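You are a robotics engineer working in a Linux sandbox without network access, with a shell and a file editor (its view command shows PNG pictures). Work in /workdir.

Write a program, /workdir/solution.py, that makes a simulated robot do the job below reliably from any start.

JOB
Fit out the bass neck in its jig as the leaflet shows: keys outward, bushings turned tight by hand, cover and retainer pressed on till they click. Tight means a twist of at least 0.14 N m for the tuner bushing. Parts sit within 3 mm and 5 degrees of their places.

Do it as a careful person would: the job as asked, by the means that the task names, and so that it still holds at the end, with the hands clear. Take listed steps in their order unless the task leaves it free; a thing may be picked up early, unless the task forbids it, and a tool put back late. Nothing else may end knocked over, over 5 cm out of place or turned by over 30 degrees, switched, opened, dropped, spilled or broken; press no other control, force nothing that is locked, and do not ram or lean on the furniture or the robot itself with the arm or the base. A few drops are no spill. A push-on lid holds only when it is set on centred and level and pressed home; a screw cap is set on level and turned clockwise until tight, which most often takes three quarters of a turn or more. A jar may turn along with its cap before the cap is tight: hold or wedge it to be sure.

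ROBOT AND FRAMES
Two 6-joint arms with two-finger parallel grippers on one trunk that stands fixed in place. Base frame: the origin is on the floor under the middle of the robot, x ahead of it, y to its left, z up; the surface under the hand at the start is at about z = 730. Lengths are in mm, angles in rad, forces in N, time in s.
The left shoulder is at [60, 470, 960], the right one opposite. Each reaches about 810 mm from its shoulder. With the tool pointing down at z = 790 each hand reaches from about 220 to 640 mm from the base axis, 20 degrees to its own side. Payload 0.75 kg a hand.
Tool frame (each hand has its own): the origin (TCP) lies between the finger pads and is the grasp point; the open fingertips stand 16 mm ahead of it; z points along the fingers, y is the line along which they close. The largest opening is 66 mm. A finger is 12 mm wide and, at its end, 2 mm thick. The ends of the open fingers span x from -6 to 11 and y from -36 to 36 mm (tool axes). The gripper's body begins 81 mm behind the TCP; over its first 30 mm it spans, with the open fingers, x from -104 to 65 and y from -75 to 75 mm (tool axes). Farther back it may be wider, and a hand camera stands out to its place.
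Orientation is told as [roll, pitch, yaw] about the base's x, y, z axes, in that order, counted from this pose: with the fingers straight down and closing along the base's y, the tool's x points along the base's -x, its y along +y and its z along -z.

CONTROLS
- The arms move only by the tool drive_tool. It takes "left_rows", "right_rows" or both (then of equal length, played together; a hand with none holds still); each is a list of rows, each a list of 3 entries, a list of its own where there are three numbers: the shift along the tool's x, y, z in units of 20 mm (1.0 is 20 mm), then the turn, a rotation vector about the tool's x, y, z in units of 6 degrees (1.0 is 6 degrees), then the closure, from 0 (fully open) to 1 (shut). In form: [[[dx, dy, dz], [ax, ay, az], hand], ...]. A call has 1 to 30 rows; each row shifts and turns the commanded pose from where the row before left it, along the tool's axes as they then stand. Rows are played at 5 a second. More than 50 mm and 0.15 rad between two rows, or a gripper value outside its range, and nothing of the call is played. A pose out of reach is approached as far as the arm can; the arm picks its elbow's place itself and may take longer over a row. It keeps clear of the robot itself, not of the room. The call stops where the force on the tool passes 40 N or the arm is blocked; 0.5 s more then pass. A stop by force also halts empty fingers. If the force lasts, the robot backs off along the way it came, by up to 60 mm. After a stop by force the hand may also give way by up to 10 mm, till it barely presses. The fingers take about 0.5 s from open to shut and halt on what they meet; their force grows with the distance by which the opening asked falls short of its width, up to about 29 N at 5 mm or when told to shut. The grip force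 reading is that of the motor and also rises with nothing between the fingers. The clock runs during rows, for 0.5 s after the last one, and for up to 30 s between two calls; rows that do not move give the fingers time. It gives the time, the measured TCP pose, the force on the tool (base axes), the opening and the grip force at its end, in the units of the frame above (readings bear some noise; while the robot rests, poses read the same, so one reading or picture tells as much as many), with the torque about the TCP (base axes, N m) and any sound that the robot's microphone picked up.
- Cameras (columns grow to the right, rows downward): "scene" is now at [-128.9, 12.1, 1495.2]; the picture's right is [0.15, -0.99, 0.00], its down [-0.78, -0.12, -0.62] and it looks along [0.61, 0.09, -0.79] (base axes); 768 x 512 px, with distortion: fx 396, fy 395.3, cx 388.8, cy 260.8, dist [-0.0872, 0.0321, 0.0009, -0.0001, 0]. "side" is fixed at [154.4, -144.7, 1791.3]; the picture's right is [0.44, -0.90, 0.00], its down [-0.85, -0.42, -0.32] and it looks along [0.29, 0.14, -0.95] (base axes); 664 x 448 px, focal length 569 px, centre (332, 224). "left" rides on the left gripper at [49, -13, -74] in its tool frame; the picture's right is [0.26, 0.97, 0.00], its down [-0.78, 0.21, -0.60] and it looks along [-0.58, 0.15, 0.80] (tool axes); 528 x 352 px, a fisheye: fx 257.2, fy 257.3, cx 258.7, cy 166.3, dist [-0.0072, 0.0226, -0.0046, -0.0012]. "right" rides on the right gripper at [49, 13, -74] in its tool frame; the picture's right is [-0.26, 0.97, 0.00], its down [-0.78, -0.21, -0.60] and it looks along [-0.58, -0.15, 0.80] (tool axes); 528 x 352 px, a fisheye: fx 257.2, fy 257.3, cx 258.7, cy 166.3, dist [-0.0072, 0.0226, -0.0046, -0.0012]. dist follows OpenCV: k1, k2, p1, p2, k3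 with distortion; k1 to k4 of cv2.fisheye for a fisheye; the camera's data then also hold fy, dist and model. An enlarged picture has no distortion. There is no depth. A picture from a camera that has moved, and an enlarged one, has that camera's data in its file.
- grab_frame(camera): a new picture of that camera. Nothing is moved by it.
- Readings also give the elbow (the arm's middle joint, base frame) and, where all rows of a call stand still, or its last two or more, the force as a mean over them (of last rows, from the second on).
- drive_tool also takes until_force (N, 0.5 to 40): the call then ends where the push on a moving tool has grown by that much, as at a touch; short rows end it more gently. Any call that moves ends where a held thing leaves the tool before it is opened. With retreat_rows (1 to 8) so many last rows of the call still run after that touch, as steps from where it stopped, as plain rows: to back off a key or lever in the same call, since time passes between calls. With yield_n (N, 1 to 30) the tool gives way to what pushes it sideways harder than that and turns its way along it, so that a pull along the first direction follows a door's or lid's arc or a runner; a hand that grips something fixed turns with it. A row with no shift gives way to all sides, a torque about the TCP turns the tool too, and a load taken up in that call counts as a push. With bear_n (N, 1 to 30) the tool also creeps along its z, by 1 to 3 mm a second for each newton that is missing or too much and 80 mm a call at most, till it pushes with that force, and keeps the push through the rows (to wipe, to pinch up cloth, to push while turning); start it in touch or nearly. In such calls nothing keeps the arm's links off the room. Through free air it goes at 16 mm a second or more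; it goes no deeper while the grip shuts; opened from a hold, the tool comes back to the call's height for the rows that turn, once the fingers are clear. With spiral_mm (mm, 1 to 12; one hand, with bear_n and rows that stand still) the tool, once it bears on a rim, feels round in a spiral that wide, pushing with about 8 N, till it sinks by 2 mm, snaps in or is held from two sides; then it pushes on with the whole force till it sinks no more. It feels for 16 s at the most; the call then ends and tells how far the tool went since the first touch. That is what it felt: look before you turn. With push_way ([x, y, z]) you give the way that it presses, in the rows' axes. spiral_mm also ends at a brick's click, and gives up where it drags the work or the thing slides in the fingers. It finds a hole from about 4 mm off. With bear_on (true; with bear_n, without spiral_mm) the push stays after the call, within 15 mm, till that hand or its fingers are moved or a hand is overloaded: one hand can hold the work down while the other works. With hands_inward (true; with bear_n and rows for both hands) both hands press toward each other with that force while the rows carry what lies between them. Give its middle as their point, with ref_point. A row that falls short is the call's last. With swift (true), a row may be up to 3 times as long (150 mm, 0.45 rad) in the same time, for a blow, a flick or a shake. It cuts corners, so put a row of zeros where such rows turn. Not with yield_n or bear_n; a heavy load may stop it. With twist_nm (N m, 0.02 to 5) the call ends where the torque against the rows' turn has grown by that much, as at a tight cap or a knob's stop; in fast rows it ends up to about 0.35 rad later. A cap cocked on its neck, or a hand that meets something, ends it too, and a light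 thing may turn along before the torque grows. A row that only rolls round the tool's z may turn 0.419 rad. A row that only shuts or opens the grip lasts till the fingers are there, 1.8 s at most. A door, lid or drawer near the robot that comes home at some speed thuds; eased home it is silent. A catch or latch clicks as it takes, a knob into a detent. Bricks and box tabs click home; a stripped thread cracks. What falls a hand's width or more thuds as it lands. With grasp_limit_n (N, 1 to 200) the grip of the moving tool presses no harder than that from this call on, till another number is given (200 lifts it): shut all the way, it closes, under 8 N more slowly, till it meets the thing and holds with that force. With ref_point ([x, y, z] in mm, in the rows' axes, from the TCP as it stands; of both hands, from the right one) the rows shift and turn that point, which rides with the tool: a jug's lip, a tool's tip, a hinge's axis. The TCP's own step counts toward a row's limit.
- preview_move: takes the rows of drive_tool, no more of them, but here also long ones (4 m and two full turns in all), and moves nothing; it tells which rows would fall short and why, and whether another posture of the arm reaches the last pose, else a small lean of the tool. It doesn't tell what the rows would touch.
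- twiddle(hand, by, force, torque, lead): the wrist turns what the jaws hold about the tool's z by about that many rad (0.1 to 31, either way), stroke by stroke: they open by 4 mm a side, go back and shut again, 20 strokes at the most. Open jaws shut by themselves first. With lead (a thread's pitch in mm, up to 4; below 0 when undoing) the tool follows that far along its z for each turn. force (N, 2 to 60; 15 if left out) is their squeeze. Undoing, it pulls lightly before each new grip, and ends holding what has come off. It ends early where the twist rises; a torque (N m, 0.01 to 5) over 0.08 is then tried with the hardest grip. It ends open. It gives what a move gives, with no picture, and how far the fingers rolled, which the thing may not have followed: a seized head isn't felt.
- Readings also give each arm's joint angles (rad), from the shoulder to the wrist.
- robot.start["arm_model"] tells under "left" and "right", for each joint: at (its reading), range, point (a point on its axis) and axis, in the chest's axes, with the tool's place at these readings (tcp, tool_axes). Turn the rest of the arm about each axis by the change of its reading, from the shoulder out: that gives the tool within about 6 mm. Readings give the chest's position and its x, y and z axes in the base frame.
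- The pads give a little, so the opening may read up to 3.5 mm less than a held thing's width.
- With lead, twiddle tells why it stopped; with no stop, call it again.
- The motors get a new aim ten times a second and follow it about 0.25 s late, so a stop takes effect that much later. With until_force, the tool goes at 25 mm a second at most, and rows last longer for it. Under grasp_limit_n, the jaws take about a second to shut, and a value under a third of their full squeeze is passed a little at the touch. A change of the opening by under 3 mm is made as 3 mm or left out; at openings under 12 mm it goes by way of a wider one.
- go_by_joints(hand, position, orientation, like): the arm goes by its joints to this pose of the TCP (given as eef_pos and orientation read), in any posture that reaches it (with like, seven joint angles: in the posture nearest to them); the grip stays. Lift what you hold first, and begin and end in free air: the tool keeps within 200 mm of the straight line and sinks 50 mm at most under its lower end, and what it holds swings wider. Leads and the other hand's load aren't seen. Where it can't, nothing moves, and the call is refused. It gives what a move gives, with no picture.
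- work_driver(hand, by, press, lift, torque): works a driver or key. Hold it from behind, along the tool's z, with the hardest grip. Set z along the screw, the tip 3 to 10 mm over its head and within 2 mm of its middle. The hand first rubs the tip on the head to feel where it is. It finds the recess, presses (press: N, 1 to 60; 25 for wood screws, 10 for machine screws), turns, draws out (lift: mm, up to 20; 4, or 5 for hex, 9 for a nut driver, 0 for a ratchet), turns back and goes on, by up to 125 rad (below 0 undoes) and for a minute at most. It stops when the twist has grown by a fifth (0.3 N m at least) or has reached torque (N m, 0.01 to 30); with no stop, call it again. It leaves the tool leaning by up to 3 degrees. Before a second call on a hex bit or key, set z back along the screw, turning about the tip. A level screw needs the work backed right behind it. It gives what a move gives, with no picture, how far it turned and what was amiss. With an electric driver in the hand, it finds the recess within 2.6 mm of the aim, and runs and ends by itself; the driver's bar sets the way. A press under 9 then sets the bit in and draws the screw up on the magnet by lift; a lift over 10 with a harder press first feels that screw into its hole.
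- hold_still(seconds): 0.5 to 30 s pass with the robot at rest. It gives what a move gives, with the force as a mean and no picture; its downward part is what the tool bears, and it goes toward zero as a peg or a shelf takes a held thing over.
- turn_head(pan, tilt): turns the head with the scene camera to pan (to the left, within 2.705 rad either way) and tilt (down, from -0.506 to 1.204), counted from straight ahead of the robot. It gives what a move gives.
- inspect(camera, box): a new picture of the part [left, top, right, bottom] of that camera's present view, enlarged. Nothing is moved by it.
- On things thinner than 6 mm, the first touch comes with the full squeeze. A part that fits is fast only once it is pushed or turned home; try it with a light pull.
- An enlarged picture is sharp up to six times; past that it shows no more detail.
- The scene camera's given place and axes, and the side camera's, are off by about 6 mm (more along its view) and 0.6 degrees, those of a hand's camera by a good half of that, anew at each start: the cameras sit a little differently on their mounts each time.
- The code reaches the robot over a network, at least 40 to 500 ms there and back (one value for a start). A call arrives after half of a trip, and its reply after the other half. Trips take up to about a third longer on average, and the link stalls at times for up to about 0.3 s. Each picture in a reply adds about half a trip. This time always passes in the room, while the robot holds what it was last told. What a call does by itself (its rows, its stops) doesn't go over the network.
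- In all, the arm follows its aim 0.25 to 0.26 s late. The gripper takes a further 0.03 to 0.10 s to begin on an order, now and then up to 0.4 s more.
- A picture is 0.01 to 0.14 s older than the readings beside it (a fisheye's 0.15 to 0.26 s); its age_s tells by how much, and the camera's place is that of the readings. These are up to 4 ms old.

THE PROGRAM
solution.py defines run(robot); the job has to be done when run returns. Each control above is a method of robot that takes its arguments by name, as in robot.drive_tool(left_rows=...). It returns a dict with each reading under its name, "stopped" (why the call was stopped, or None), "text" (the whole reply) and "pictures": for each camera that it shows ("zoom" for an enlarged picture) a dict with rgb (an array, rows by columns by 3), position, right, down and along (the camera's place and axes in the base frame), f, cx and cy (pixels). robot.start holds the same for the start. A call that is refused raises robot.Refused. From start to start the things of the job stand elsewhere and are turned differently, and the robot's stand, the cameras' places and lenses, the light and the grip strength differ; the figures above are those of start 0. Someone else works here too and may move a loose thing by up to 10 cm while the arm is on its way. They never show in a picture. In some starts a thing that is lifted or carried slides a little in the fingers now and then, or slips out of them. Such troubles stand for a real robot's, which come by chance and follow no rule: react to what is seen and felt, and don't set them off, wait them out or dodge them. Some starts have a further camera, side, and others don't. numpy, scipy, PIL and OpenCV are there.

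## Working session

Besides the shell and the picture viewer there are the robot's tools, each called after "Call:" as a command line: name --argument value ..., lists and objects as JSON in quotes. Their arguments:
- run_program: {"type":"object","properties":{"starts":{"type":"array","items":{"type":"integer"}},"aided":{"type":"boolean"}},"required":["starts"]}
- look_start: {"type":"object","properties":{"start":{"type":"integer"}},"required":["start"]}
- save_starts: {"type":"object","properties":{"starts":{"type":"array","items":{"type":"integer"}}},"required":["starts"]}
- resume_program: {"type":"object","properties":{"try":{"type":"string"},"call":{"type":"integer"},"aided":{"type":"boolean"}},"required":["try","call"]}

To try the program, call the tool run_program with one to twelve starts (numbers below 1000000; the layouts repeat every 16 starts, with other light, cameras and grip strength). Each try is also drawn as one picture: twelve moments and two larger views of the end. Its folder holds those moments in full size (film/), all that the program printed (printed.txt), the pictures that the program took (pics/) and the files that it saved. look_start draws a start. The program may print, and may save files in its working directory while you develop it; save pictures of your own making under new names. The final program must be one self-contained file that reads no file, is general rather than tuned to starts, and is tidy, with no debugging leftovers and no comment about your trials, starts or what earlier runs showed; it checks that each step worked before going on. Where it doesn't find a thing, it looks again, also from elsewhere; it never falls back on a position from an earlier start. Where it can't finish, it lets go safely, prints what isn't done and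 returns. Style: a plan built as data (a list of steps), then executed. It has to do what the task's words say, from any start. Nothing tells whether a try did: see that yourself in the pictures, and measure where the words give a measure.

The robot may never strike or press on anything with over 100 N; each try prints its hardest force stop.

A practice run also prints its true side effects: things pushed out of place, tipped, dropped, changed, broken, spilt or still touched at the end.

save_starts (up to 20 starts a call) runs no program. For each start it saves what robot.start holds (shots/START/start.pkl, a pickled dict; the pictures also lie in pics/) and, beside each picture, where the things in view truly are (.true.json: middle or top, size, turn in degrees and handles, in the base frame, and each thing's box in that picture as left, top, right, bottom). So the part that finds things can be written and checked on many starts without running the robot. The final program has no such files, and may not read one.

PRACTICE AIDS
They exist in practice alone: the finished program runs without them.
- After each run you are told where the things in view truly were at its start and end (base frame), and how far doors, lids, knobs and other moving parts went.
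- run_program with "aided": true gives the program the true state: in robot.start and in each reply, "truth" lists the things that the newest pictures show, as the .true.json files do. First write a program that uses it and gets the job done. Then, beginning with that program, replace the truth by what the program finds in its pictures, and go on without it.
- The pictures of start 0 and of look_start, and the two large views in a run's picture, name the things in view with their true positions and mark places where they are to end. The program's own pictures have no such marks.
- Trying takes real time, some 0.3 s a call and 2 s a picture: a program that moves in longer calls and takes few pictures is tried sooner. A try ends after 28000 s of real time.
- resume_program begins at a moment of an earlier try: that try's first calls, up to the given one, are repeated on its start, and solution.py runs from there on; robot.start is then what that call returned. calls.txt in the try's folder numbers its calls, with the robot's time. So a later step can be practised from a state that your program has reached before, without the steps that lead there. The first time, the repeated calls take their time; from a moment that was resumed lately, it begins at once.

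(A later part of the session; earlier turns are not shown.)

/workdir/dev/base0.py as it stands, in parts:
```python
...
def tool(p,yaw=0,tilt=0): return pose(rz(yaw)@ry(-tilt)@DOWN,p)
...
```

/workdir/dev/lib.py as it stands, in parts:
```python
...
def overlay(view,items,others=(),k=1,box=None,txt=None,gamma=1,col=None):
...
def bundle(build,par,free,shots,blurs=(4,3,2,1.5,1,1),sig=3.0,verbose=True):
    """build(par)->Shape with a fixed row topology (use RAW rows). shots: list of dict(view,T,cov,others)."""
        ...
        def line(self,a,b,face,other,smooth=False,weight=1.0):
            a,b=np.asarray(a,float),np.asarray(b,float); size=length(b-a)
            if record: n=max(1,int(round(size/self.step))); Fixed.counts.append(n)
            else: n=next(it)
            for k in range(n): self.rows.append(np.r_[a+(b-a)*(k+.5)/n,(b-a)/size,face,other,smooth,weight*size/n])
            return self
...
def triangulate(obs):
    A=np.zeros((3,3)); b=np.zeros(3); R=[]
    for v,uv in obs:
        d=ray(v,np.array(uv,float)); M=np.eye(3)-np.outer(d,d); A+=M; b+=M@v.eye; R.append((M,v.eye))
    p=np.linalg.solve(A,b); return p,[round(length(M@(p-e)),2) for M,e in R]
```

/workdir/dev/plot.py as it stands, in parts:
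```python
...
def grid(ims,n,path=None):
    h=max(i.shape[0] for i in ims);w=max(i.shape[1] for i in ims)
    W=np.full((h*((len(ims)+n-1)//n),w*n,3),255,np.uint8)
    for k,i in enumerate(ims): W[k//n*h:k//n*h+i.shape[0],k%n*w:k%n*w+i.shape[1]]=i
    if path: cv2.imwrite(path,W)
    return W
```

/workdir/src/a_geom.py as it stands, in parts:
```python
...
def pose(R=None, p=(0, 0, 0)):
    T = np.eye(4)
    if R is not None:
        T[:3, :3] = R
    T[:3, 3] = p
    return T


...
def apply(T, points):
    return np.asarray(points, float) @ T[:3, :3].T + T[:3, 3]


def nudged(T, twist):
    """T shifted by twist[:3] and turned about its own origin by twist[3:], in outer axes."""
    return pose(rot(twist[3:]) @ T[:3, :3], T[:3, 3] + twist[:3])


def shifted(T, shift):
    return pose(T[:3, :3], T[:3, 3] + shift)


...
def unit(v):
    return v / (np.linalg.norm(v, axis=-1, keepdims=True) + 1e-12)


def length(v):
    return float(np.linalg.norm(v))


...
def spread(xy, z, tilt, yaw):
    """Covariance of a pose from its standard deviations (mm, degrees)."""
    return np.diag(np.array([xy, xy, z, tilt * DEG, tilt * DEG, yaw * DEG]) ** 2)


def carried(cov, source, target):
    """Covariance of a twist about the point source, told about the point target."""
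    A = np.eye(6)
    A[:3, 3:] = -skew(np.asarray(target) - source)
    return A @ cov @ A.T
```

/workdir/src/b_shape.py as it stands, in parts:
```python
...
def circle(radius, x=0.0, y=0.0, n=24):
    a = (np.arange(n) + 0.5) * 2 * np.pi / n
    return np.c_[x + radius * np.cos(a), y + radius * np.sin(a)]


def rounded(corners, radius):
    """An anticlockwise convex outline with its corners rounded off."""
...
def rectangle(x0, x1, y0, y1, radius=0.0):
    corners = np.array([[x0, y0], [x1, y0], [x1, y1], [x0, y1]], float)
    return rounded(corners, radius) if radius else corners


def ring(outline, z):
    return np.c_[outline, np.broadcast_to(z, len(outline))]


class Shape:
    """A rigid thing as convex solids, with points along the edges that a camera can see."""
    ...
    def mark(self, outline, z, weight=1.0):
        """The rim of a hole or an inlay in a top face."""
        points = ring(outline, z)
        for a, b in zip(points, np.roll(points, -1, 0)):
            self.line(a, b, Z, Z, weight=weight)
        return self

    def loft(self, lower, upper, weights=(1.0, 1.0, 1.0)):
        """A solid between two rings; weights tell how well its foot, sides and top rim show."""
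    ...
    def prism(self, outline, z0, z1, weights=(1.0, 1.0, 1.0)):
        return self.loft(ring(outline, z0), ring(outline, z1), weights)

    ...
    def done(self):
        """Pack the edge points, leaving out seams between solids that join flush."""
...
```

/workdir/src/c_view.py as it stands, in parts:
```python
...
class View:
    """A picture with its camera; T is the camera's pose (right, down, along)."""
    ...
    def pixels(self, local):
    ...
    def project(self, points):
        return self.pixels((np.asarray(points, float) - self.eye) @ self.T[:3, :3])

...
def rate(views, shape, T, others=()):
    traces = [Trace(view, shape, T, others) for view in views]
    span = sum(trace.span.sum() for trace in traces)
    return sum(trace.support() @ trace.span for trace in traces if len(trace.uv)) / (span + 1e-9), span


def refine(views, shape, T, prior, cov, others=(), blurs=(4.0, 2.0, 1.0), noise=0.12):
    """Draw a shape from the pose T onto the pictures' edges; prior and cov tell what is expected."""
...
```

View /tmp/a.png

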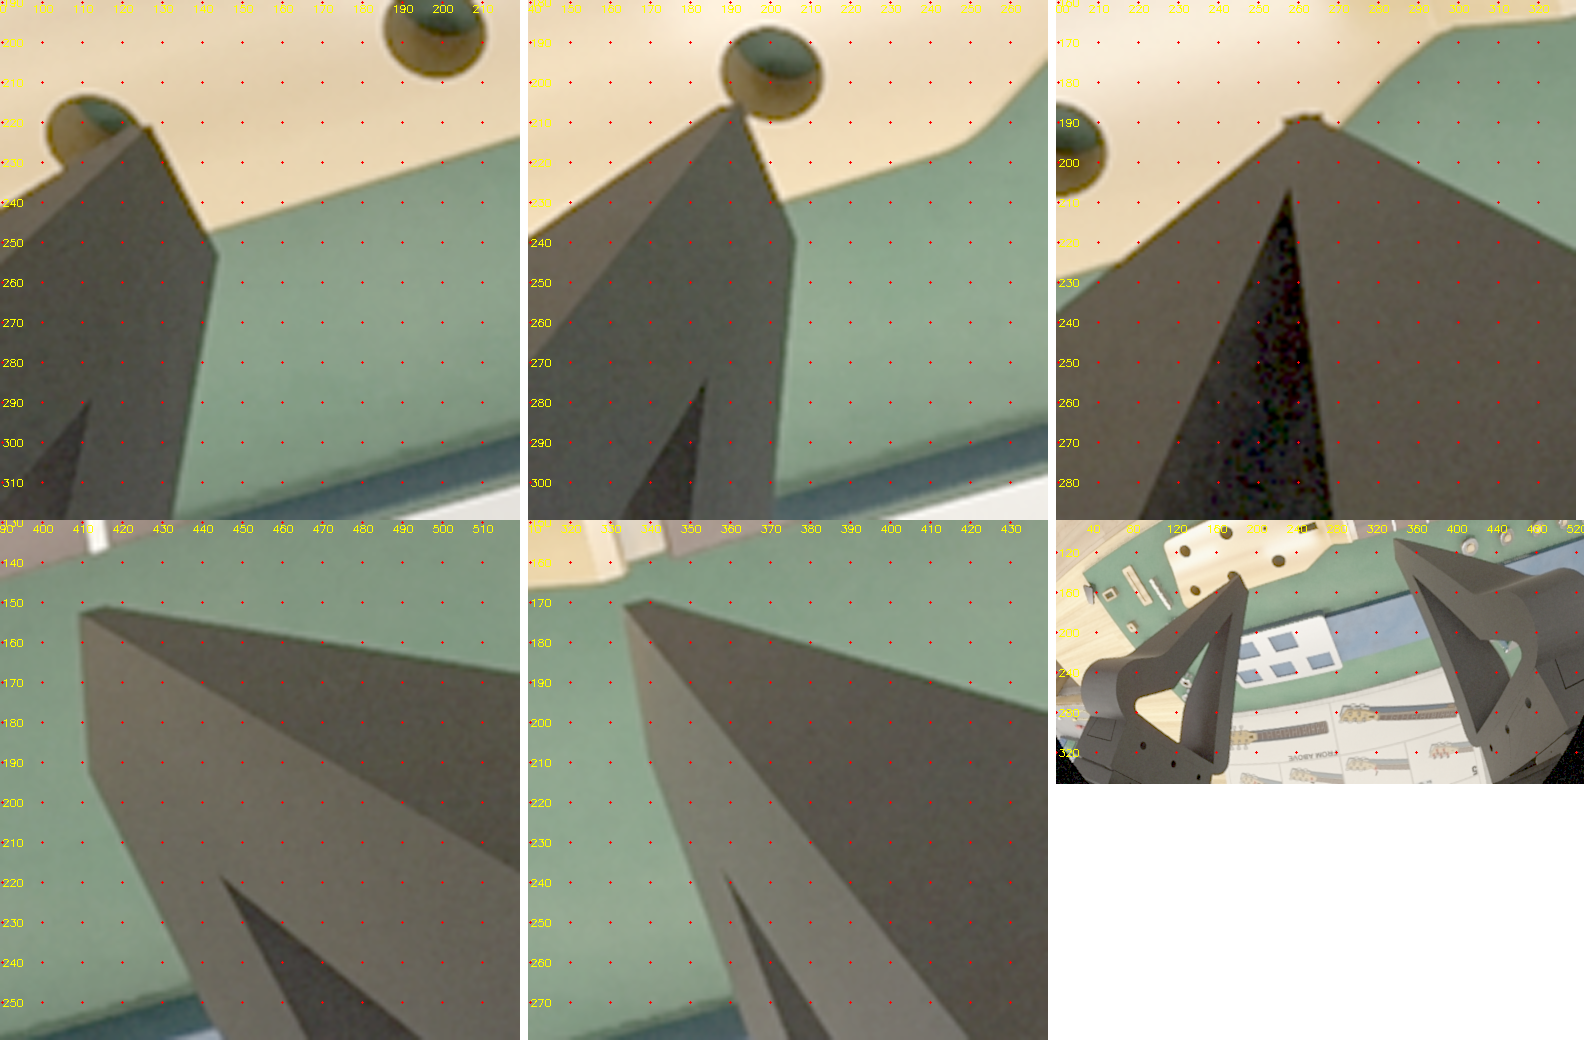

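```bash
cd /workdir && cat > /tmp/o.py <<'E'
exec(open('/workdir/dev/lib.py').read())
from scipy.optimize import least_squares
DOWN=np.diag([-1.,1,-1])
def read(r,h): o=r[h+'_orientation']; return pose(rz(o[2])@ry(o[1])@rx(o[0])@DOWN,r[h+'_eef_pos'])
log=pickle.load(open('/workdir/runs/010_start5/log.pkl','rb'))
L=pickle.load(open('/workdir/runs/012_start10/log.pkl','rb'))
for h in('right','left'):
  Ms=np.array([gap(np.eye(4),inv(read(l['r'],h))@View(l['pic']).T) for l in L[16::2] if l['cam']==h]); print(h,Ms.mean(0),Ms.std(0)*[1,1,1,57,57,57], np.round(Ms.mean(0)[3:],4))
  if h=='right': M=nudged(np.eye(4),Ms.mean(0))
def V(i): v=View(log[i]['pic']); v.T=M; return v
A,B,C=V(51),V(54),V(57)
pts={'near':[(126.7,220.7),(193,205),(409,152.7),(333,170.7)],'outer':[(122.5,221.5),(188,206),(415.5,151),(339.5,169)],'far':[(144,253),(206.5,239),(411.5,192),(340,211)],'apex':[(112.3,288.5),(184,284),(444.3,218),(358.5,237)]}
def res(x):
    w1,y0=x[:2]; r=[]
    for k,(n,p) in enumerate(pts.items()):
        P=x[2+3*k:5+3*k]
        for v,w,s,uv in ((A,66,-1,p[0]),(B,w1,-1,p[1]),(A,66,1,p[2]),(B,w1,1,p[3])):
            r+=list(v.project([P[0],y0+s*(w/2+P[1]),P[2]])-uv)
    return np.r_[r,(x[3]-0)*10]
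s=least_squares(res,np.r_[33,0,[0,0,16]*4]); print(s.x[:2],s.x[2:].reshape(-1,3),np.abs(s.fun).max())
E
python /tmp/o.py
```

```text
right [ 48.42  12.83 -74.03  -0.45  -0.58   1.76] [0.51 0.68 0.2  0.05 0.04 0.04] [-0.45 -0.58  1.76]
left [ 49.22 -12.28 -73.55  -0.54  -0.42   1.27] [1.32 0.89 0.5  0.04 0.04 0.04] [-0.54 -0.42  1.27]
[33.03 -0.02] [[ 2.28  0.   19.25]
 [ 1.88  1.53 20.15]
 [-7.51 -0.14 18.99]
 [-4.33  1.83  1.12]] 7.685790330536975
```

```bash
cd /workdir && cat >> /tmp/o.py <<'E'
print(s.fun[:32].reshape(4,8))
for n,p in pts.items():
  for s_,o in ((-1,0),(1,2)):
    a=V(51); a.T=shifted(M,(0,-s_*33,0)); b=V(54); b.T=shifted(M,(0,-s_*16.5,0))
    print(n,s_,*triangulate([(a,p[o]),(b,p[o+1])]))
print(M, np.round(M[:3,:3],4).tolist())
E
python /tmp/o.py
```

```text
right [ 48.42  12.83 -74.03  -0.45  -0.58   1.76] [0.51 0.68 0.2  0.05 0.04 0.04] [-0.45 -0.58  1.76]
left [ 49.22 -12.28 -73.55  -0.54  -0.42   1.27] [1.32 0.89 0.5  0.04 0.04 0.04] [-0.54 -0.42  1.27]
[33.03 -0.02] [[ 2.28  0.   19.25]
 [ 1.88  1.53 20.15]
 [-7.51 -0.14 18.99]
 [-4.33  1.83  1.12]] 7.685790330536975
[[ 0.25 -0.18 -0.73 -0.17 -0.26  0.15  0.03  0.33]
 [ 0.2  -0.12 -0.8  -0.12 -0.52  0.16  0.15  0.26]
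 [ 0.06  0.55  0.09  0.37  0.07  0.92 -0.32 -1.79]
 [-0.22  3.32  0.15 -7.69  0.91  2.14  0.69  1.65]]
near -1 [ 2.84  0.51 18.01] [0.02, 0.02]
near 1 [ 2.43 -0.   19.06] [0.03, 0.03]
outer -1 [ 2.47 -0.97 18.86] [0.03, 0.03]
outer 1 [ 2.25  1.47 19.49] [0.03, 0.03]
far -1 [-7.53  0.05 19.24] [0.02, 0.02]
far 1 [-7.44 -0.18 18.67] [0.31, 0.31]
apex -1 [-5.45 -2.51  1.93] [1.16, 1.16]
apex 1 [-4.11  1.78  1.48] [0.05, 0.05]
[[ -0.26  -0.78  -0.58  48.42]
 [  0.97  -0.21  -0.15  12.83]
 [  0.    -0.6    0.8  -74.03]
 [  0.     0.     0.     1.  ]] [[-0.2574, -0.7753, -0.5767], [0.9663, -0.2062, -0.154], [0.0005, -0.5969, 0.8023]]
```

```bash
cd /workdir && cat >> /tmp/o.py <<'E'
def onplane(v,uv,n,d): r=ray(v,np.array(uv,float)); return v.eye+r*(d-n@v.eye)/(n@r)
n=np.array([0,1,.103]); d=33+19*.103; O=np.array([-2.55,33,3])
a=onplane(A,(519,217),n,d); print('near',a-O,'far',onplane(A,(445,259),n,d)-O)
k=(a[0]-2.4)/(19.1-a[2]); print('outer',onplane(A,(519,167),np.array([1,0,k]),2.4+19.1*k)-O)
R=V(50)
for uv in ((440,180),(455,181),(480,215),(418,312),(412,304)): print(uv,onplane(R,uv,n,d)-O)
E
python /tmp/o.py | tail -7
```

```text
near [ 12.75   4.27 -25.43] far [-11.88   1.76  -1.08]
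outer [ 9.35 12.21 -7.34]
(440, 180) [ 16.65   6.39 -46.  ]
(455, 181) [ 19.57   6.78 -49.84]
(480, 215) [ 18.65   7.58 -57.58]
(418, 312) [-27.5    7.47 -56.51]
(412, 304) [-29.39   7.09 -52.81]
```

```bash
cd /workdir && cat > dev/m2.py <<'E'
exec(open('/workdir/dev/lib.py').read())
P=dict(x0=-5,x1=5,t=1.5,X0=-17,X1=10.6,d=3.1,T=12.3,w1=33,w2=0,zn=0,zo=0)
ZB=-14
def fingers(p):
    S=Shape(1.)
    for k,w in enumerate((66,p['w1'],p['w2'])):
        for s in (1,-1):
            a=sorted([s*w/2,s*(w/2+p['t'])]); b=sorted([s*(w/2+p['d']),s*(w/2+p['d']+p['T'])])
            top=rectangle(p['x0'],p['x1'],*a)
            S.loft(ring(rectangle(p['X0'],p['X1'],*b)+(0,3000*k),ZB),ring(top+(0,3000*k),16+p['zn']*top[:,0]/5+p['zo']*(abs(top[:,1])-w/2)/1.5),(0,1,1))
    return S.done()
def mount(s):
    along=unit(np.array([-.5767,-.154*s,.8023])); right=unit(np.array([-.2574*s,.9663,0])); right=unit(right-along*(along@right))
    return pose(np.c_[right,np.cross(along,right),along],(49,13*s,-74))
def best(vs,S):
    b=None
    for d in itertools.product((-3,0,3),repeat=3):
        f=refine(vs,S,pose(None,d),np.eye(4),spread(2.5,2.5,.001,.001),blurs=(4,2,1))
        if b is None or f.score>b.score: b=f
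    return b
shots=[]; S=fingers(P)
for s in range(16):
    st=pickle.load(open(f'/workdir/shots/{s}/start.pkl','rb'))
    for h in ('left','right'):
        v=View(st['pictures'][h]); v.T=mount(1 if h=='right' else -1)
        shots.append(dict(view=v,T=best([v],S).T,prior=np.eye(4),cov=spread(2.5,2.5,.3,.3),h=h))
log=pickle.load(open('/workdir/runs/010_start5/log.pkl','rb')); vs=[]
for k,i in enumerate((50,53,56)):
    for j in (0,1):
        v=View(log[i+j]['pic']); v.T=shifted(mount(1),(0,3000*k,0)); vs.append(v)
shots.append(dict(views=vs,T=best(vs,S).T,prior=np.eye(4),cov=spread(2.5,2.5,.0001,.0001)))
P,S=bundle(fingers,P,[k for k in P if k!='zo'],shots,blurs=(2,2,1.5,1,1),sig=2)
for h in ('left','right'):
    D=np.array([s['T'][:3,3] for s in shots if s.get('h')==h]); print(D.T,D.mean(0),D.std(0))
print(shots[-1]['T'][:3,3],[round(rate([s['view']],S,s['T'])[0],2) for s in shots[:-1]])
grid([overlay(v,[(S,shots[-1]['T'])],gamma=.5,box=(0,100,528,400)) for v in vs[1::2]]+[overlay(s['view'],[(S,s['T'])],gamma=.5,k=1.5,box=(90,50,440,250)) for s in shots[:6]],3,'/tmp/a.png')
E
python dev/m2.py
```

```text
x0=-2.52±0.42 x1=7.55±0.41 t=-0.76±0.08 X0=-12.92±0.43 X1=13.13±0.41 d=2.03±0.10 T=12.02±0.09 w1=33.80±0.10 w2=-0.41±0.19 zn=-0.05±0.09
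[[ 3.28 -4.39  0.31  2.76  0.65 -1.12 -2.15  3.32 -0.87  0.39 -4.09  4.44  2.48  0.57 -1.89  4.1 ]
 [-2.02  1.6   2.48  1.96 -3.13 -2.13  0.91  2.56  0.24 -4.74  1.54 -0.62 -0.6  -0.08 -0.2  -3.52]
 [-3.76  2.83  1.38 -2.62 -0.57 -1.08  4.13 -3.16 -3.76  1.91  2.66 -3.25  3.06  1.1   4.82 -6.74]] [ 0.49 -0.36 -0.19] [2.69 2.16 3.29]
[[ 0.1   0.36 -2.42  1.54 -1.13 -3.2   2.48 -3.    5.84  3.31  4.36  2.27 -1.37  1.64  2.14  0.93]
 [ 2.68 -0.08  1.65  0.75  1.77  0.3  -1.78 -3.69 -0.92 -1.47 -2.41 -0.96 -0.82  2.06  0.6   1.98]
 [ 1.1  -2.44  2.65  0.06  3.35  1.27 -5.05  1.44 -2.65 -2.5   3.34 -6.09  4.84  0.8  -0.29 -1.78]] [ 0.87 -0.02 -0.12] [2.53 1.76 2.99]
[-3.4   0.41  1.3 ] [np.float64(0.72), np.float64(0.88), np.float64(0.79), np.float64(0.85), np.float64(0.79), np.float64(0.85), np.float64(0.77), np.float64(0.85), np.float64(0.65), np.float64(0.81), np.float64(0.79), np.float64(0.79), np.float64(0.79), np.float64(0.84), np.float64(0.76), np.float64(0.81), np.float64(0.78), np.float64(0.83), np.float64(0.78), np.float64(0.79), np.float64(0.85), np.float64(0.84), np.float64(0.76), np.float64(0.85), np.float64(0.66), np.float64(0.76), np.float64(0.78), np.float64(0.81), np.float64(0.76), np.float64(0.82), np.float64(0.75), np.float64(0.82)]
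```

View /tmp/a.png

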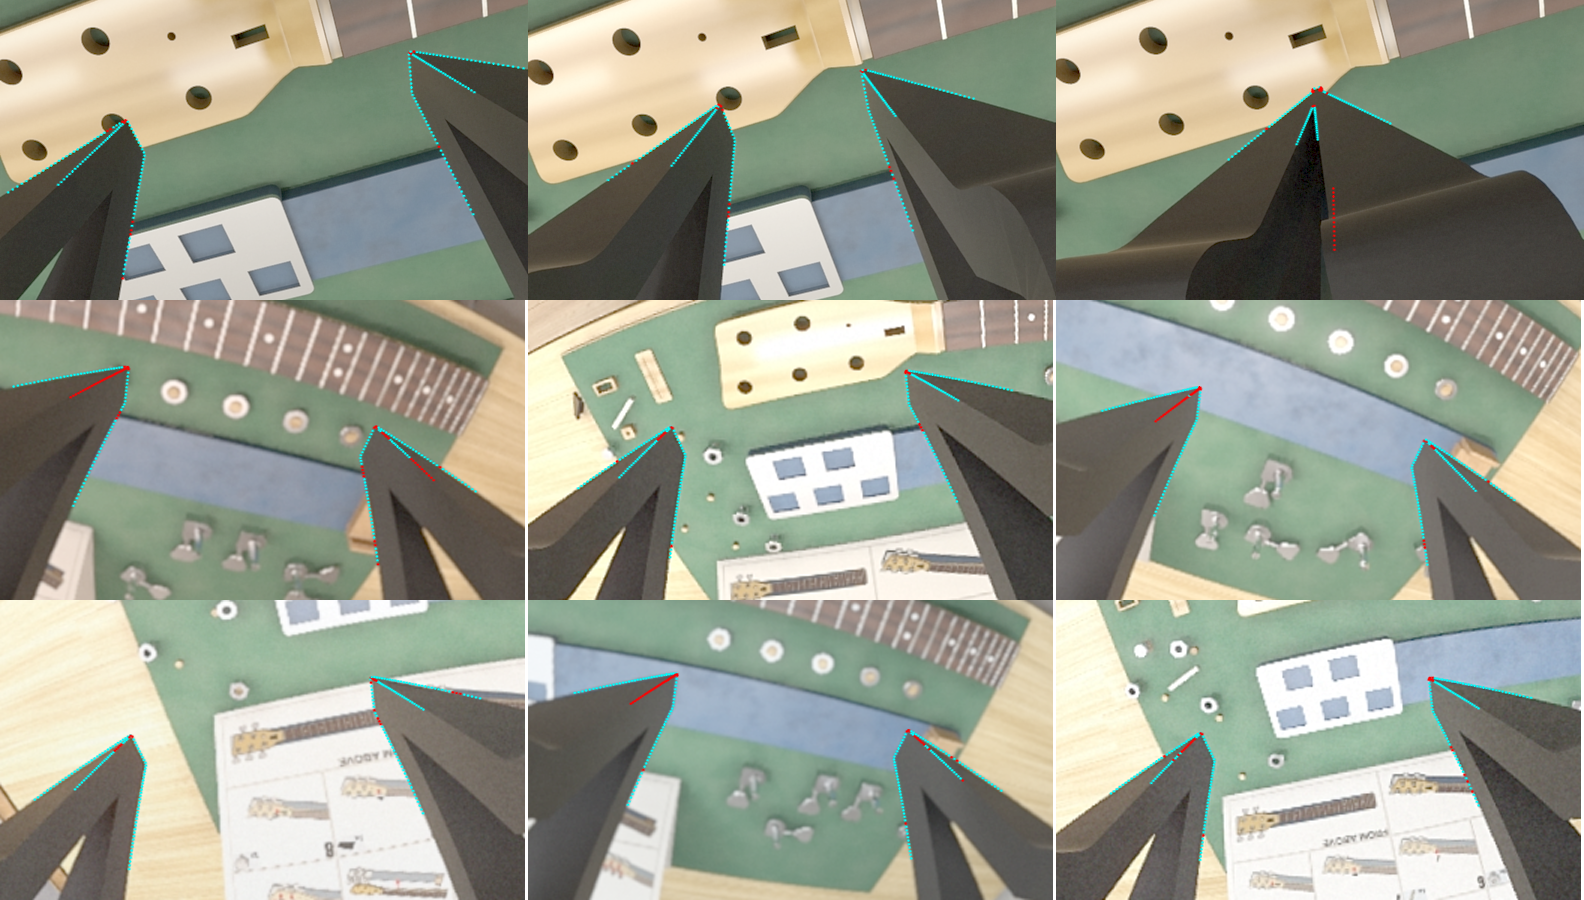

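```bash
cd /workdir && sed -i "s/P=dict(x0=-5,x1=5,t=1.5,X0=-17,X1=10.6,d=3.1,T=12.3/P=dict(x0=-2.6,x1=7.7,t=0.9,X0=-13.2,X1=13.4,d=2.9,T=12.3/; s/if k!='zo'/if k not in('zo','w1','w2','zn')/" dev/m2.py && sed -i "s/^shots.append(dict(views=vs/vs=vs[:4]\nshots.append(dict(views=vs/" dev/m2.py && python dev/m2.py | cut -c1-200 | grep -v "^ \[\|^\[\[" ; python dev/m2.py | grep "\]\] \[" | sed 's/.*\]\]//'
cat > /tmp/o.py <<'E'
exec(open('/workdir/dev/lib.py').read())
L=pickle.load(open('/workdir/runs/012_start10/log.pkl','rb'))
grid([(255*(L[i]['pic']['rgb'][...,::-1]/255)**.7).astype(np.uint8) for i in (43,45,47,49,51,55,119,131,137)],3,'/tmp/a.png')
E
python /tmp/o.py
```

```text
x0=-2.93±0.41 x1=7.53±0.40 t=-0.12±0.05 X0=-13.49±0.42 X1=12.82±0.40 d=2.76±0.07 T=12.33±0.10
[-4.07  0.13  3.11] [np.float64(0.72), np.float64(0.88), np.float64(0.79), np.float64(0.83), np.float64(0.78), np.float64(0.84), np.float64(0.77), np.float64(0.84), np.float64(0.63), np.float64(0.8), 
 [-0.13 -0.08  1.58] [2.74 2.2  3.36]
 [ 0.25 -0.3   1.65] [2.58 1.79 3.05]
```

View /tmp/a.png

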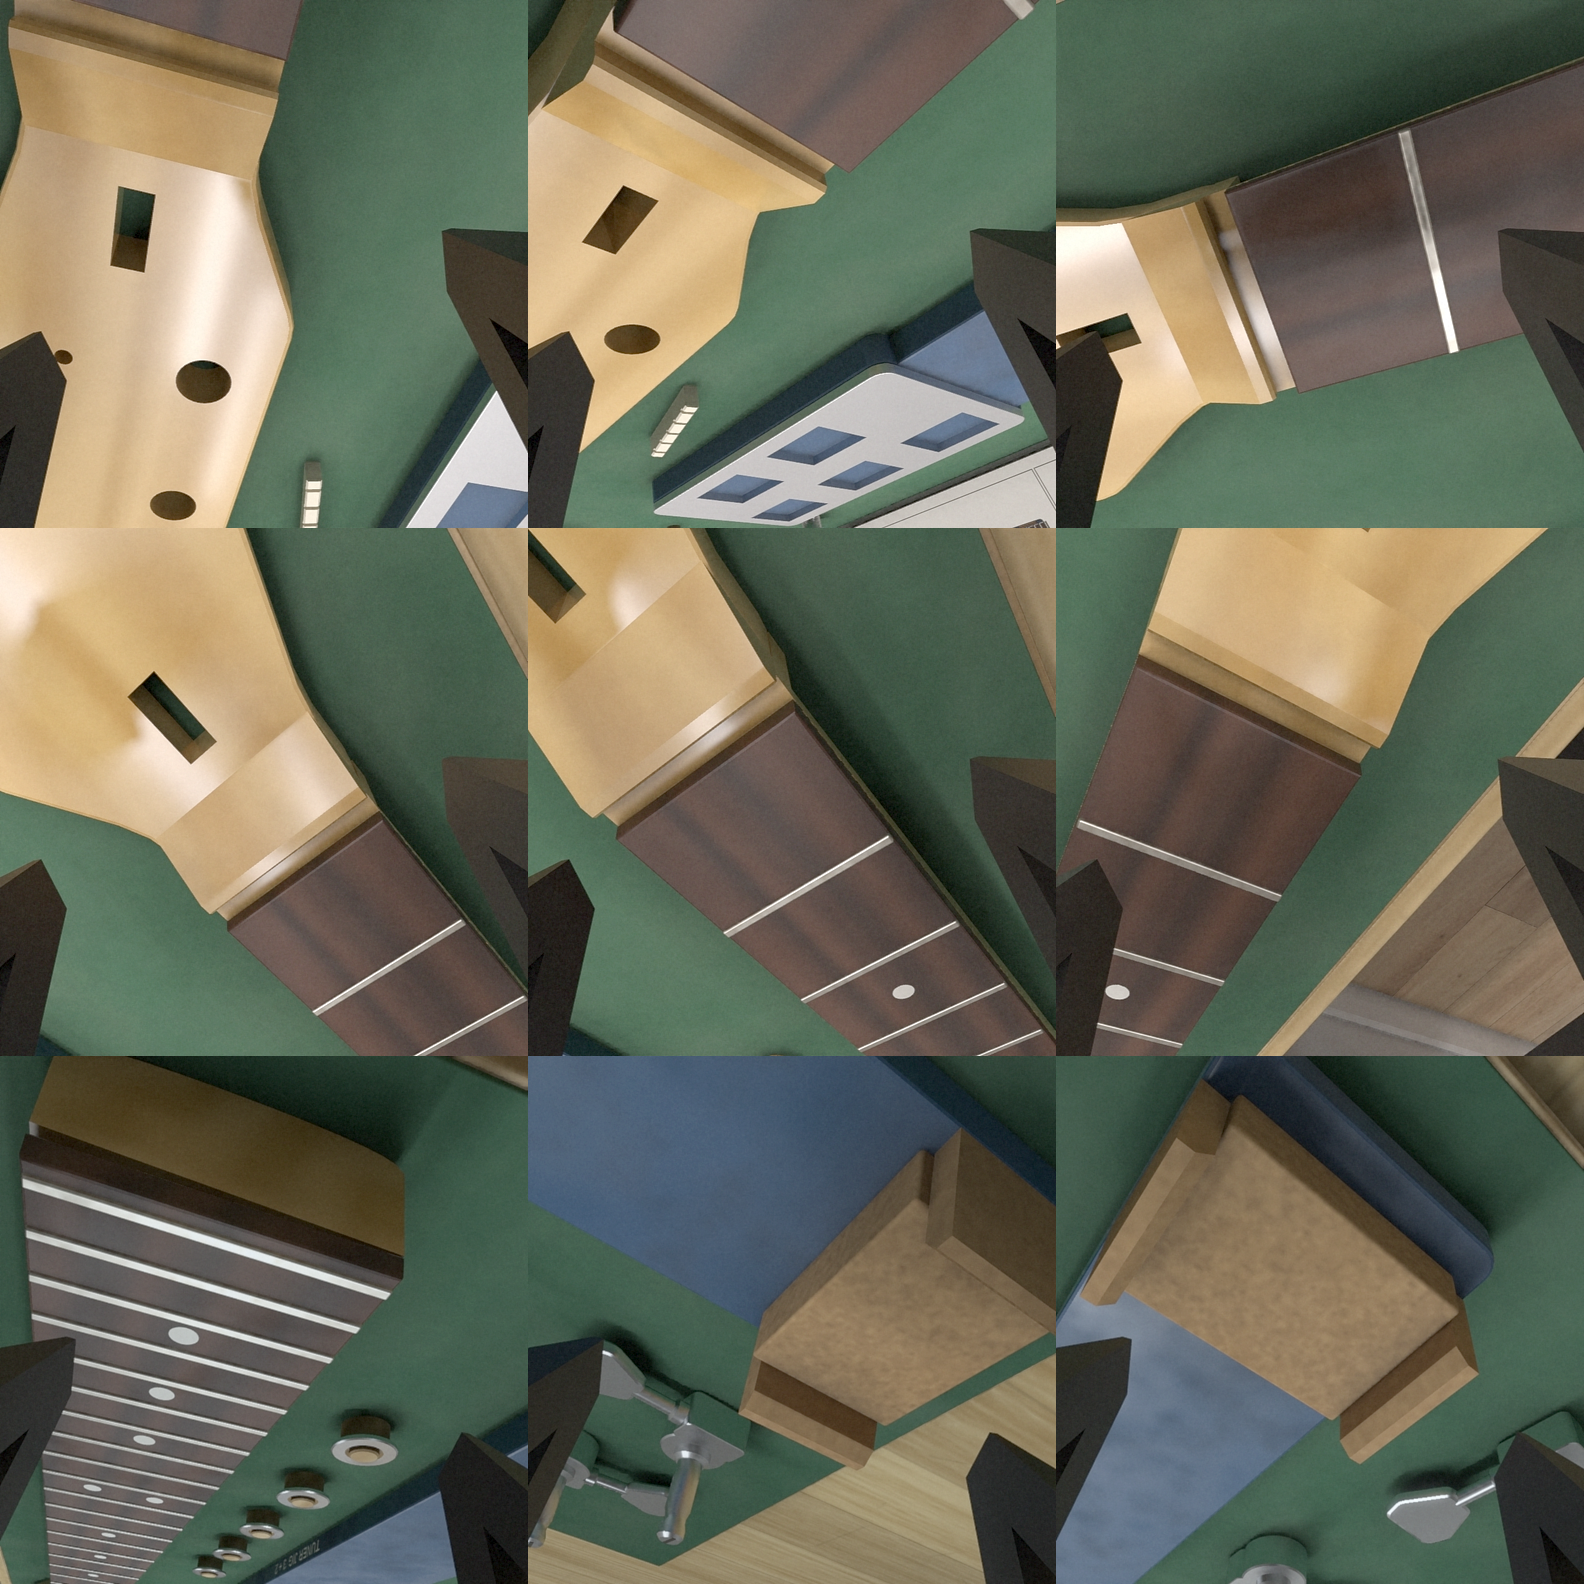

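```bash
cd /workdir && cat > src/d_kin.py <<'E'
# ---------------------------------------------------------------- kinematics

SIDE = {"left": -1, "right": 1}
DOWN = np.diag([-1.0, 1.0, -1.0])
UPPER_ARM, FOREARM, HAND = np.array([59.55, 0, 300.0]), 300.0, 199.7
JOINT_LOW = np.array([-3.054, -1.815, 0.035, -3.054, -1.833, -3.054])
JOINT_HIGH = np.array([3.054, 1.222, 3.107, 3.054, 2.199, 3.054])


def shoulder(hand):
    return np.array([60.0, -470.0 * SIDE[hand], 960.0])


def chain(hand, q):
    """The tool's pose at these joint angles, with each joint's axis and a point on it."""
    s, base = SIDE[hand], shoulder(hand)
    R0 = rz(s * q[0])
    R1 = R0 @ ry(q[1])
    R2 = R1 @ ry(q[2])
    R3 = R2 @ rz(s * q[3])
    R5 = R3 @ ry(q[4]) @ rz(s * q[5])
    elbow = base + R1 @ UPPER_ARM
    wrist = elbow + R2[:, 2] * FOREARM
    axes = np.array([s * Z, R0[:, 1], R0[:, 1], s * R2[:, 2], R3[:, 1], s * R5[:, 2]])
    return pose(R5, wrist + R5[:, 2] * HAND), axes, np.array([base, base, elbow, wrist, wrist, wrist])


def joints_for(hand, T):
    """The joint angles for a tool pose, elbow up; None where the arm is too short."""
    s = SIDE[hand]
    w = T[:3, 3] - T[:3, 2] * HAND - shoulder(hand)
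    turn, out = np.arctan2(w[1], w[0]), np.hypot(w[0], w[1])
    upper, crook = length(UPPER_ARM), np.arctan2(UPPER_ARM[0], UPPER_ARM[2])
    c = (w @ w - upper ** 2 - FOREARM ** 2) / (2 * upper * FOREARM)
    if abs(c) > 1:
        return None
    bend = np.arccos(c)
    lift = np.arctan2(out, w[2]) - np.arctan2(FOREARM * np.sin(bend), upper + FOREARM * c) - crook
    M = (rz(turn) @ ry(lift + bend + crook)).T @ T[:3, :3]
    return np.array([s * turn, lift, bend + crook, s * np.arctan2(M[1, 2], M[0, 2]),
                     np.arccos(np.clip(M[2, 2], -1, 1)), s * np.arctan2(M[2, 1], -M[2, 0])])


def jacobian(hand, q, point):
    _, axes, origins = chain(hand, q)
    return np.vstack([np.cross(axes, point - origins).T, axes.T])


def mount(hand):
    """The hand camera's nominal pose in the tool frame."""
    s = SIDE[hand]
    along = unit(np.array([-0.5767, -0.154 * s, 0.8023]))
    right = unit(np.cross(Z, along) * -1)
    return pose(np.c_[right, np.cross(along, right), along], (49, 13 * s, -74))


def tool_reading(reply, hand):
    roll, pitch, yaw = reply[hand + "_orientation"]
    return pose(rz(yaw) @ ry(pitch) @ rx(roll) @ DOWN, reply[hand + "_eef_pos"])
E
cat > dev/m3.py <<'E'
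exec(open('/workdir/dev/lib.py').read())
log=pickle.load(open('/workdir/runs/012_start10/log.pkl','rb'))
K=at(294,95,740)
P=dict(cx=145,bw=37,pw=46,by1=315,py0=-329,py1=-177,bz=10,pz=14,fx=23,fy=-202,ny=-235,pitch=52,ky=15.85,kx=13.35,r=6,
  hz=15,hw=42,hy0=-330.5,hy3=-312,hy1=-178,hy4=-203,hy2=-146,hw2=23,hr=7.3,hx=23,hfy=-200,hny=-238,rx=-13,ry=-200,rr=2.2,sy=-162,sl=9.2,sw=3.8,hcr=7,
  ny0=-125,ny1=-119,nw=22.5,ew=30.5,ey=329.5,fz=25,ry1=-128,rz=23,sz=20,scale=864,frz=25.6,frw=1.1,dr=3,
  mx0=-60,mx1=400,my0=-487,my1=333,
  cy0=262,cy1=307,cz=25,cw=32,wy0=264.5,wy1=304.5,wo=38,wz=40,wz1=36,wi=35,
  tx=-3,ty=-393,tl=28.5,tw=9,tz=5,tl2=23,tw2=3,bx=46,by=-448,bh=7,bz2=10,gx=65,gy=-392,gp=88,gx2=109,gy2=-448,gr=4,gz=8,
  wx=72,wy=6,wp=56,wr=10.5,wt=10,pr=5,ptz=11)
def kit(p):
    globals().update({'_'+k:v for k,v in p.items()})
    S=Shape(2.5)
    S.prism(rectangle(_mx0,_mx1,_my0,_my1),-10,0,(0,0,.5))
    S.prism(rectangle(_cx-_bw,_cx+_bw,_py1-10,_by1,6),0,_bz,(0,0,1))
    S.prism(rectangle(_cx-_pw,_cx+_pw,_py0,_py1,_r),0,_pz,(0,0,1))
    for x,y in [(_fx,_fy-k*_pitch) for k in range(3)]+[(-_fx,_ny-k*_pitch) for k in range(2)]:
        S.mark(rectangle(_cx+x-_kx,_cx+x+_kx,y-_ky,y+_ky),_pz)
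    S.prism(rectangle(_cx-_cw-1,_cx+_cw+1,_cy0,_cy1),_bz,_cz,(.5,.5,1))
    for s in (1,-1):
        o=np.array([[_cw,_bz],[_wo,_bz],[_wo,_wz],[_wi,_wz],[_cw,_wz1]])
        R=lambda y:np.c_[_cx+s*o[:,0],o[:,0]*0+y,o[:,1]]
        S.loft(*((R(_wy1),R(_wy0)) if s>0 else (R(_wy0),R(_wy1))))
    S.prism(rectangle(_tx-_tl,_tx+_tl,_ty-_tw,_ty+_tw,2),0,_tz,(0,0,1)).mark(rectangle(_tx-_tl2,_tx+_tl2,_ty-_tw2,_ty+_tw2),_tz)
    S.prism(rectangle(_bx-_bh,_bx+_bh,_by-_bh,_by+_bh,2),0,_bz2,(0,0,1))
    for x,y in [(_gx+k*_gp,_gy) for k in range(3)]+[(_gx2+k*_gp,_gy2) for k in range(2)]: S.prism(circle(_gr,x,y,12),0,_gz,(0,.5,1))
    for k in range(5):
        S.prism(circle(_wr,_wx,_wy+k*_wp),_wt-2,_wt,(0,0,1)).prism(circle(_pr,_wx,_wy+k*_wp,12),_wt,_ptz,(0,0,1))
    a=rounded([[-_hw,_hy3],[_hw,_hy0],[_hw,_hy1],[-_hw,_hy4]],_hcr)[:10]
    S.prism(np.vstack([a,[[_hw,_hy1],[_hw2,_hy2],[-_hw2,_hy2],[-_hw,_hy4]]]),0,_hz,(0,0,1))
    for x,y in [(_hx,_hfy-k*_pitch) for k in range(3)]+[(-_hx,_hny-k*_pitch) for k in range(2)]: S.mark(circle(_hr,x,y),_hz)
    S.mark(circle(_rr,_rx,_ry,12),_hz); S.mark(rectangle(-_sw,_sw,_sy-_sl,_sy+_sl),_hz)
    S.prism(np.array([[-_nw,_ny1],[_nw,_ny1],[_ew,_ey],[-_ew,_ey]]),0,_fz,(0,0,1))
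    fr=_ny1+_scale*(1-2**(-np.arange(25)/12))
    for k in range(1,25):
        if fr[k]>_ey-2: break
        w=_nw+(_ew-_nw)*(fr[k]-_ny1)/(_ey-_ny1)-1
        if FRETS:
          for s in (1,-1): S.line((-w,fr[k]+s*_frw,_frz),(w,fr[k]+s*_frw,_frz),Z,Z,weight=.4)
    return S.done()
FRETS=False
def fingers(w):
    S=Shape(1.5)
    for s in (1,-1):
        R=lambda x0,x1,y0,y1,z:ring(rectangle(x0,x1,*sorted((s*(w/2+y0),s*(w/2+y1)))),z)
        S.loft(R(-23,18,5.5,27,-40),R(-2.8,7.6,0,.7,16),(0,1,1)).loft(R(-30,26,7,30,-81),R(-30,26,5.5,27,-40),(0,0,0))
    return S.done()
FI=fingers(66)
def view(i):
    l=log[i]; v=View(l['pic']); v.hand=l['cam']; v.tool=v.T@inv(mount(v.hand)); v.q=joints_for(v.hand,v.tool)
    if 'FT' in globals():
        for _,_,c in FI.solids:
            p=apply(inv(v.T)@v.tool@FT[v.hand],c); p[:,2]=np.maximum(p[:,2],5)
            cv2.fillConvexPoly(v.blind,cv2.convexHull(np.clip(v.pixels(p),-3000,3000).astype(np.int32)),1)
        v.blind=cv2.dilate(v.blind,np.ones((7,7)))
    return v
def fit_fingers():
    out={}
    for h,ids in (('right',(16,17,32,33)),('left',(162,163,164,165))):
        vs=[view(i) for i in ids]
        for v in vs: v.T=mount(h)
        out[h]=max((refine(vs,FI,pose(None,d),np.eye(4),spread(2.5,2.5,.3,.3)) for d in itertools.product((-3,0,3),repeat=3)),key=lambda f:f.score).T
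    return out
def features(v):
    c=v.eye; J=jacobian(v.hand,v.q,c); T,axes,org=chain(v.hand,v.q)
    R=v.tool[:3,:3]; M=np.zeros((6,6)); M[:3,:3]=R; M[3:,3:]=R
    masses=[(.8,(org[1]+org[2])/2,2),(.9,(org[2]+org[3])/2,3),(.9,apply(T,(-8,0,-115)),6)]
    tau=np.zeros(6)
    for m,p,n in masses: tau[:n]+=(np.cross(p-org[:n],(0,0,-9.81*m/1000))*axes[:n]).sum(1)
    return np.c_[J,J*tau,M,np.eye(6)[:,:3]],tau
SD=np.r_[[.03]*6,[.01,.005,.005,.02,.02,.02],[3]*3,[.008]*3,[1]*3]
if __name__=='__main__':
    FT=fit_fingers(); print({h:gap(np.eye(4),T) for h,T in FT.items()})
    S=kit(P); out={}; ims=[]
    for h,order in (('right',list(range(16,96,2))),('left',list(range(162,178,2))+list(range(96,162,2)))):
        x=np.zeros(len(SD)); C=np.diag(SD**2); rng=np.random.default_rng(0)
        for n,i in enumerate(order):
            v=view(i); F,tau=features(v); N=spread(1,1,.3,.3); Cv=F@C@F.T+N
            cam=nudged(v.T,F@x); T0=v.T@inv(cam)@K; Ck=carried(Cv,v.eye,T0[:3,3])
            fs=[refine([v],S,nudged(T0,rng.multivariate_normal(np.zeros(6),Ck)*(k>0)*.8),T0,Ck*4,blurs=(12,8,4,2,1) if n<2 else (6,3,1.5,1)) for k in range(25 if n<2 else 4)]
            f=max(fs,key=lambda f:f.score); e=gap(v.T,K@inv(f.T)@v.T); R=carried(f.cov,f.T[:3,3],v.eye)+N
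            r=e-F@x; G=C@F.T@np.linalg.inv(F@C@F.T+R); x=x+G@r; C=C-G@F@C
            print(i,log[i]['tag'],round(f.score,2),round(f.span),r*[1,1,1,57,57,57]); out[i]=f.T
            if n%5==0: ims.append(overlay(v,[(S,f.T)],txt=str(i)))
        print(x[:12]*57.3,x[12:])
    pickle.dump((out,FT),open('/tmp/m3.pkl','wb')); grid(ims,3,'/tmp/a.png')
E
time python dev/m3.py
```

```text
{'right': array([ 3.28, -2.71,  5.5 , -0.  , -0.01,  0.  ]), 'left': array([-5.31,  2.14,  4.81, -0.  , -0.01,  0.  ])}
16 plate 0.76 1932 [ 5.   -0.16  5.35  1.57  2.11 -3.85]
18 plate 0.76 1853 [-3.48  2.16 -0.76  0.14 -0.75 -0.27]
20 plate 0.79 1550 [ 4.05  0.03  2.25  0.35  1.49 -0.2 ]
22 plate 0.85 1644 [-4.7   0.32 -0.94  0.33 -0.5   0.39]
24 plate 0.81 1901 [-1.97 -0.14 -0.04 -0.11 -0.9  -0.37]
26 plate 0.81 1846 [-1.14 -0.02  0.53 -0.13 -0.4  -0.04]
28 plate 0.82 1922 [ 0.01 -0.48  0.29  0.04 -0.05 -0.03]
30 plate 0.79 2173 [-0.7  -0.35  0.03  0.14 -0.1   0.06]
32 head 0.65 2459 [ 2.98 -0.18  1.34  0.17  0.66  0.17]
34 head 0.64 2284 [ 2.19 -0.67  0.61  0.17  0.63  0.14]
36 head 0.65 1545 [ 2.18 -1.08  1.58 -0.02  0.75  0.1 ]
38 head 0.61 1684 [ 1.84 -0.2   0.7  -0.17  0.76  0.11]
40 head 0.67 1755 [ 1.29 -0.69  0.61  0.02  0.76  0.21]
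42 nutslot 0.67 1962 [ 2.45  0.08  2.34  0.25  0.63 -0.25]
44 nutslot 0.67 1929 [ 1.14  0.22  2.71  0.46  0.27 -0.09]
46 nutslot 0.71 1931 [ 1.93  0.64  0.82 -0.14  0.45 -0.37]
48 nutslot 0.6 2398 [ 1.77 -0.76  1.16  0.27  0.52  0.07]
50 nutslot 0.55 2175 [ 1.08 -0.51  2.12  0.32  0.48  0.32]
52 nutslot 0.59 2184 [ 1.2  -0.34  0.54  0.26  0.26  0.09]
54 nutslot 0.55 999 [-5.94  4.04 -1.64 -0.15 -2.41  0.08]
56 hold 0.55 2255 [ 6.08 -1.57 -0.71  0.19  0.91  1.29]
58 hold 0.53 2208 [ 2.54 -0.61 -1.85  0.19  0.58  0.87]
60 hold 0.73 1821 [ 2.25 -2.2  -0.98  0.38  0.24  0.8 ]
62 hold 0.65 1392 [ 2.   -3.08 -2.74  0.08 -0.28  0.97]
64 hold 0.23 3356 [ 4.18 -4.56  2.77  0.23  0.64  0.11]
66 hold 0.81 730 [ 2.89 -6.08  3.57  1.83  0.23 -0.59]
68 hold 0.31 1899 [ 2.55 -3.21  0.11  0.34  0.35 -0.15]
70 hold 0.84 876 [ 2.79 -3.75  0.46  1.04  0.61 -0.66]
72 pegs 0.74 1116 [-4.06  0.07  0.36  0.05 -0.43  0.15]
74 pegs 0.4 1075 [-2.29 -4.79 -4.61 -0.45  0.45 -1.13]
76 pegs 0.76 731 [-3.47 -0.49  1.73  0.41 -0.8   0.18]
78 pegs 0.66 790 [-6.41  1.86 -2.04 -1.09 -1.19  0.4 ]
80 pegs 0.6 853 [-4.37 -0.23 -1.6  -0.51 -1.41  0.79]
82 pegs 0.67 804 [ 1.32  0.33  0.86 -0.47  0.83  0.3 ]
84 out 0.68 1051 [ 0.52  2.8  -0.15 -0.08  0.06  0.23]
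86 out 0.61 1502 [-2.77  4.15 -3.15  0.01  0.21 -0.17]
88 out 0.91 578 [ 0.39  0.15 -1.47 -0.07  0.37 -0.11]
90 lane 0.69 1854 [ 1.63  1.82 -1.01 -0.21  0.1  -0.47]
92 lane 0.66 1449 [ 0.63  0.47  1.93  0.44  0.4  -0.13]
94 lane 0.5 1641 [-0.54  2.32 -1.82  0.29  0.17 -0.49]
[-0.64  0.53 -0.83  3.14  0.64  1.7   0.   -0.05  0.17  0.51 -0.6  -0.01] [-2.91  3.42 -5.52  0.    0.    0.    2.23 -3.11 -0.37]
162 plate 0.52 2619 [-10.14   2.94   1.46  -2.13   0.6    0.68]
164 plate 0.47 2972 [-1.19 -2.05  1.91  0.26 -0.16  0.64]
166 plate 0.56 2766 [-0.24  1.08 -1.49 -0.41 -0.33  0.1 ]
168 plate 0.35 4882 [ 0.25  1.71 -2.26 -0.46 -0.48  0.04]
170 plate 0.34 4921 [-2.    0.95 -0.65 -0.   -0.51  0.52]
172 lane 0.71 1925 [ 3.5  -4.62 -2.19  0.15  0.37 -0.47]
174 lane 0.34 3637 [ 0.27 -1.12 -0.29  0.12 -0.36 -0.28]
176 lane 0.62 1791 [ 1.19 -0.27  3.04 -0.1   0.89 -0.47]
96 washer 0.73 1713 [-2.43 -2.11 -1.52  0.44  0.02 -0.28]
98 washer 0.66 2253 [-0.54 -1.79 -0.39  0.25  0.21 -0.23]
100 washer 0.72 2197 [ 0.23 -0.51 -0.79  0.    0.3  -0.31]
102 washer 0.74 1725 [-0.07 -0.55  0.1   0.1   0.25 -0.21]
104 washer 0.59 1725 [ 1.22 -0.97  4.85  0.08  1.45 -0.31]
106 washer 0.3 4012 [-1.66  1.64 -0.45  0.11 -1.09 -0.46]
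108 neck 0.45 1292 [-4.46 -2.87 -1.21  0.8  -1.29 -0.41]
110 neck 0.46 1894 [ 0.58  1.77  4.06 -0.92  0.6  -0.78]
112 neck 0.55 1784 [-0.78  2.64  1.37 -0.34  0.17 -0.68]
114 neck 0.55 1786 [-0.65  3.23 -1.9  -1.26 -0.54 -1.16]
116 neck 0.54 1920 [ 0.54  0.37  1.5  -0.3   0.41 -0.23]
118 heel 0.39 2267 [-2.   -1.65 -3.97 -0.12 -1.2  -0.81]
120 heel 0.47 2639 [-1.46 -1.83  1.82  0.31  0.15  0.08]
122 heel 0.5 1619 [-0.14  2.42 -4.37  0.22 -0.72 -0.21]
124 heel 0.47 1505 [-0.17 -1.16 -3.17 -1.08 -0.95 -1.47]
126 heel 0.44 959 [ 0.55  3.64 -1.24 -0.92  0.04 -1.02]
128 cradle 0.56 1452 [-5.37 -4.97  2.66 -1.18 -1.29 -0.42]
130 cradle 0.51 1430 [-1.58 -8.81  1.59  0.36  0.53 -0.38]
132 cradle 0.51 1030 [ 5.49 -4.53  1.02 -0.06  2.22 -0.57]
134 cradle 0.5 1242 [10.31 -7.38 -3.05  0.68  2.81 -1.25]
136 cradle 0.45 1741 [ 2.72 -1.01 -2.82 -1.42  0.76 -1.19]
138 cradle 0.47 2604 [-6.87 -1.94  1.17  0.19 -1.26  0.13]
140 cradle 0.52 2451 [-5.05 -4.33  1.36  0.34 -0.83  0.29]
142 tuner 0.64 485 [-2.34 -3.28 -5.13 -0.05  0.41  0.57]
144 tuner 0.59 557 [ 7.74  3.16 -6.09 -0.19  3.66  0.15]
146 tuner 0.66 417 [-0.52  1.5   2.64 -2.27  0.41  0.63]
148 tuner 0.68 888 [-0.78  1.72 -4.14 -1.06  0.44  0.28]
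150 tuner 0.18 3175 [-3.23 -4.29  0.51  0.38 -0.32  0.55]
152 tuner 0.58 1440 [-1.12  3.81 -6.05 -0.09  0.97  0.49]
154 tuner 0.53 1196 [-2.61  0.31 -5.06  0.18  0.59  0.67]
156 tuner 0.56 1599 [-2.45 -4.5  -1.53  0.72 -0.03  0.24]
158 tuner 0.46 2011 [-3.44 -4.46 -1.96  0.96  0.18  0.13]
160 tuner 0.51 1798 [-3.15 -0.11 -0.78  0.05 -0.03  0.67]
[ 0.33 -0.71  0.74  1.54 -2.09  0.45  0.    0.03  0.11  0.71  0.07 -0.07] [ 5.2  -1.22 -6.22 -0.    0.   -0.    0.13  0.17 -2.36]
real	0m33.092s
user	0m32.936s
sys	0m0.220s
```

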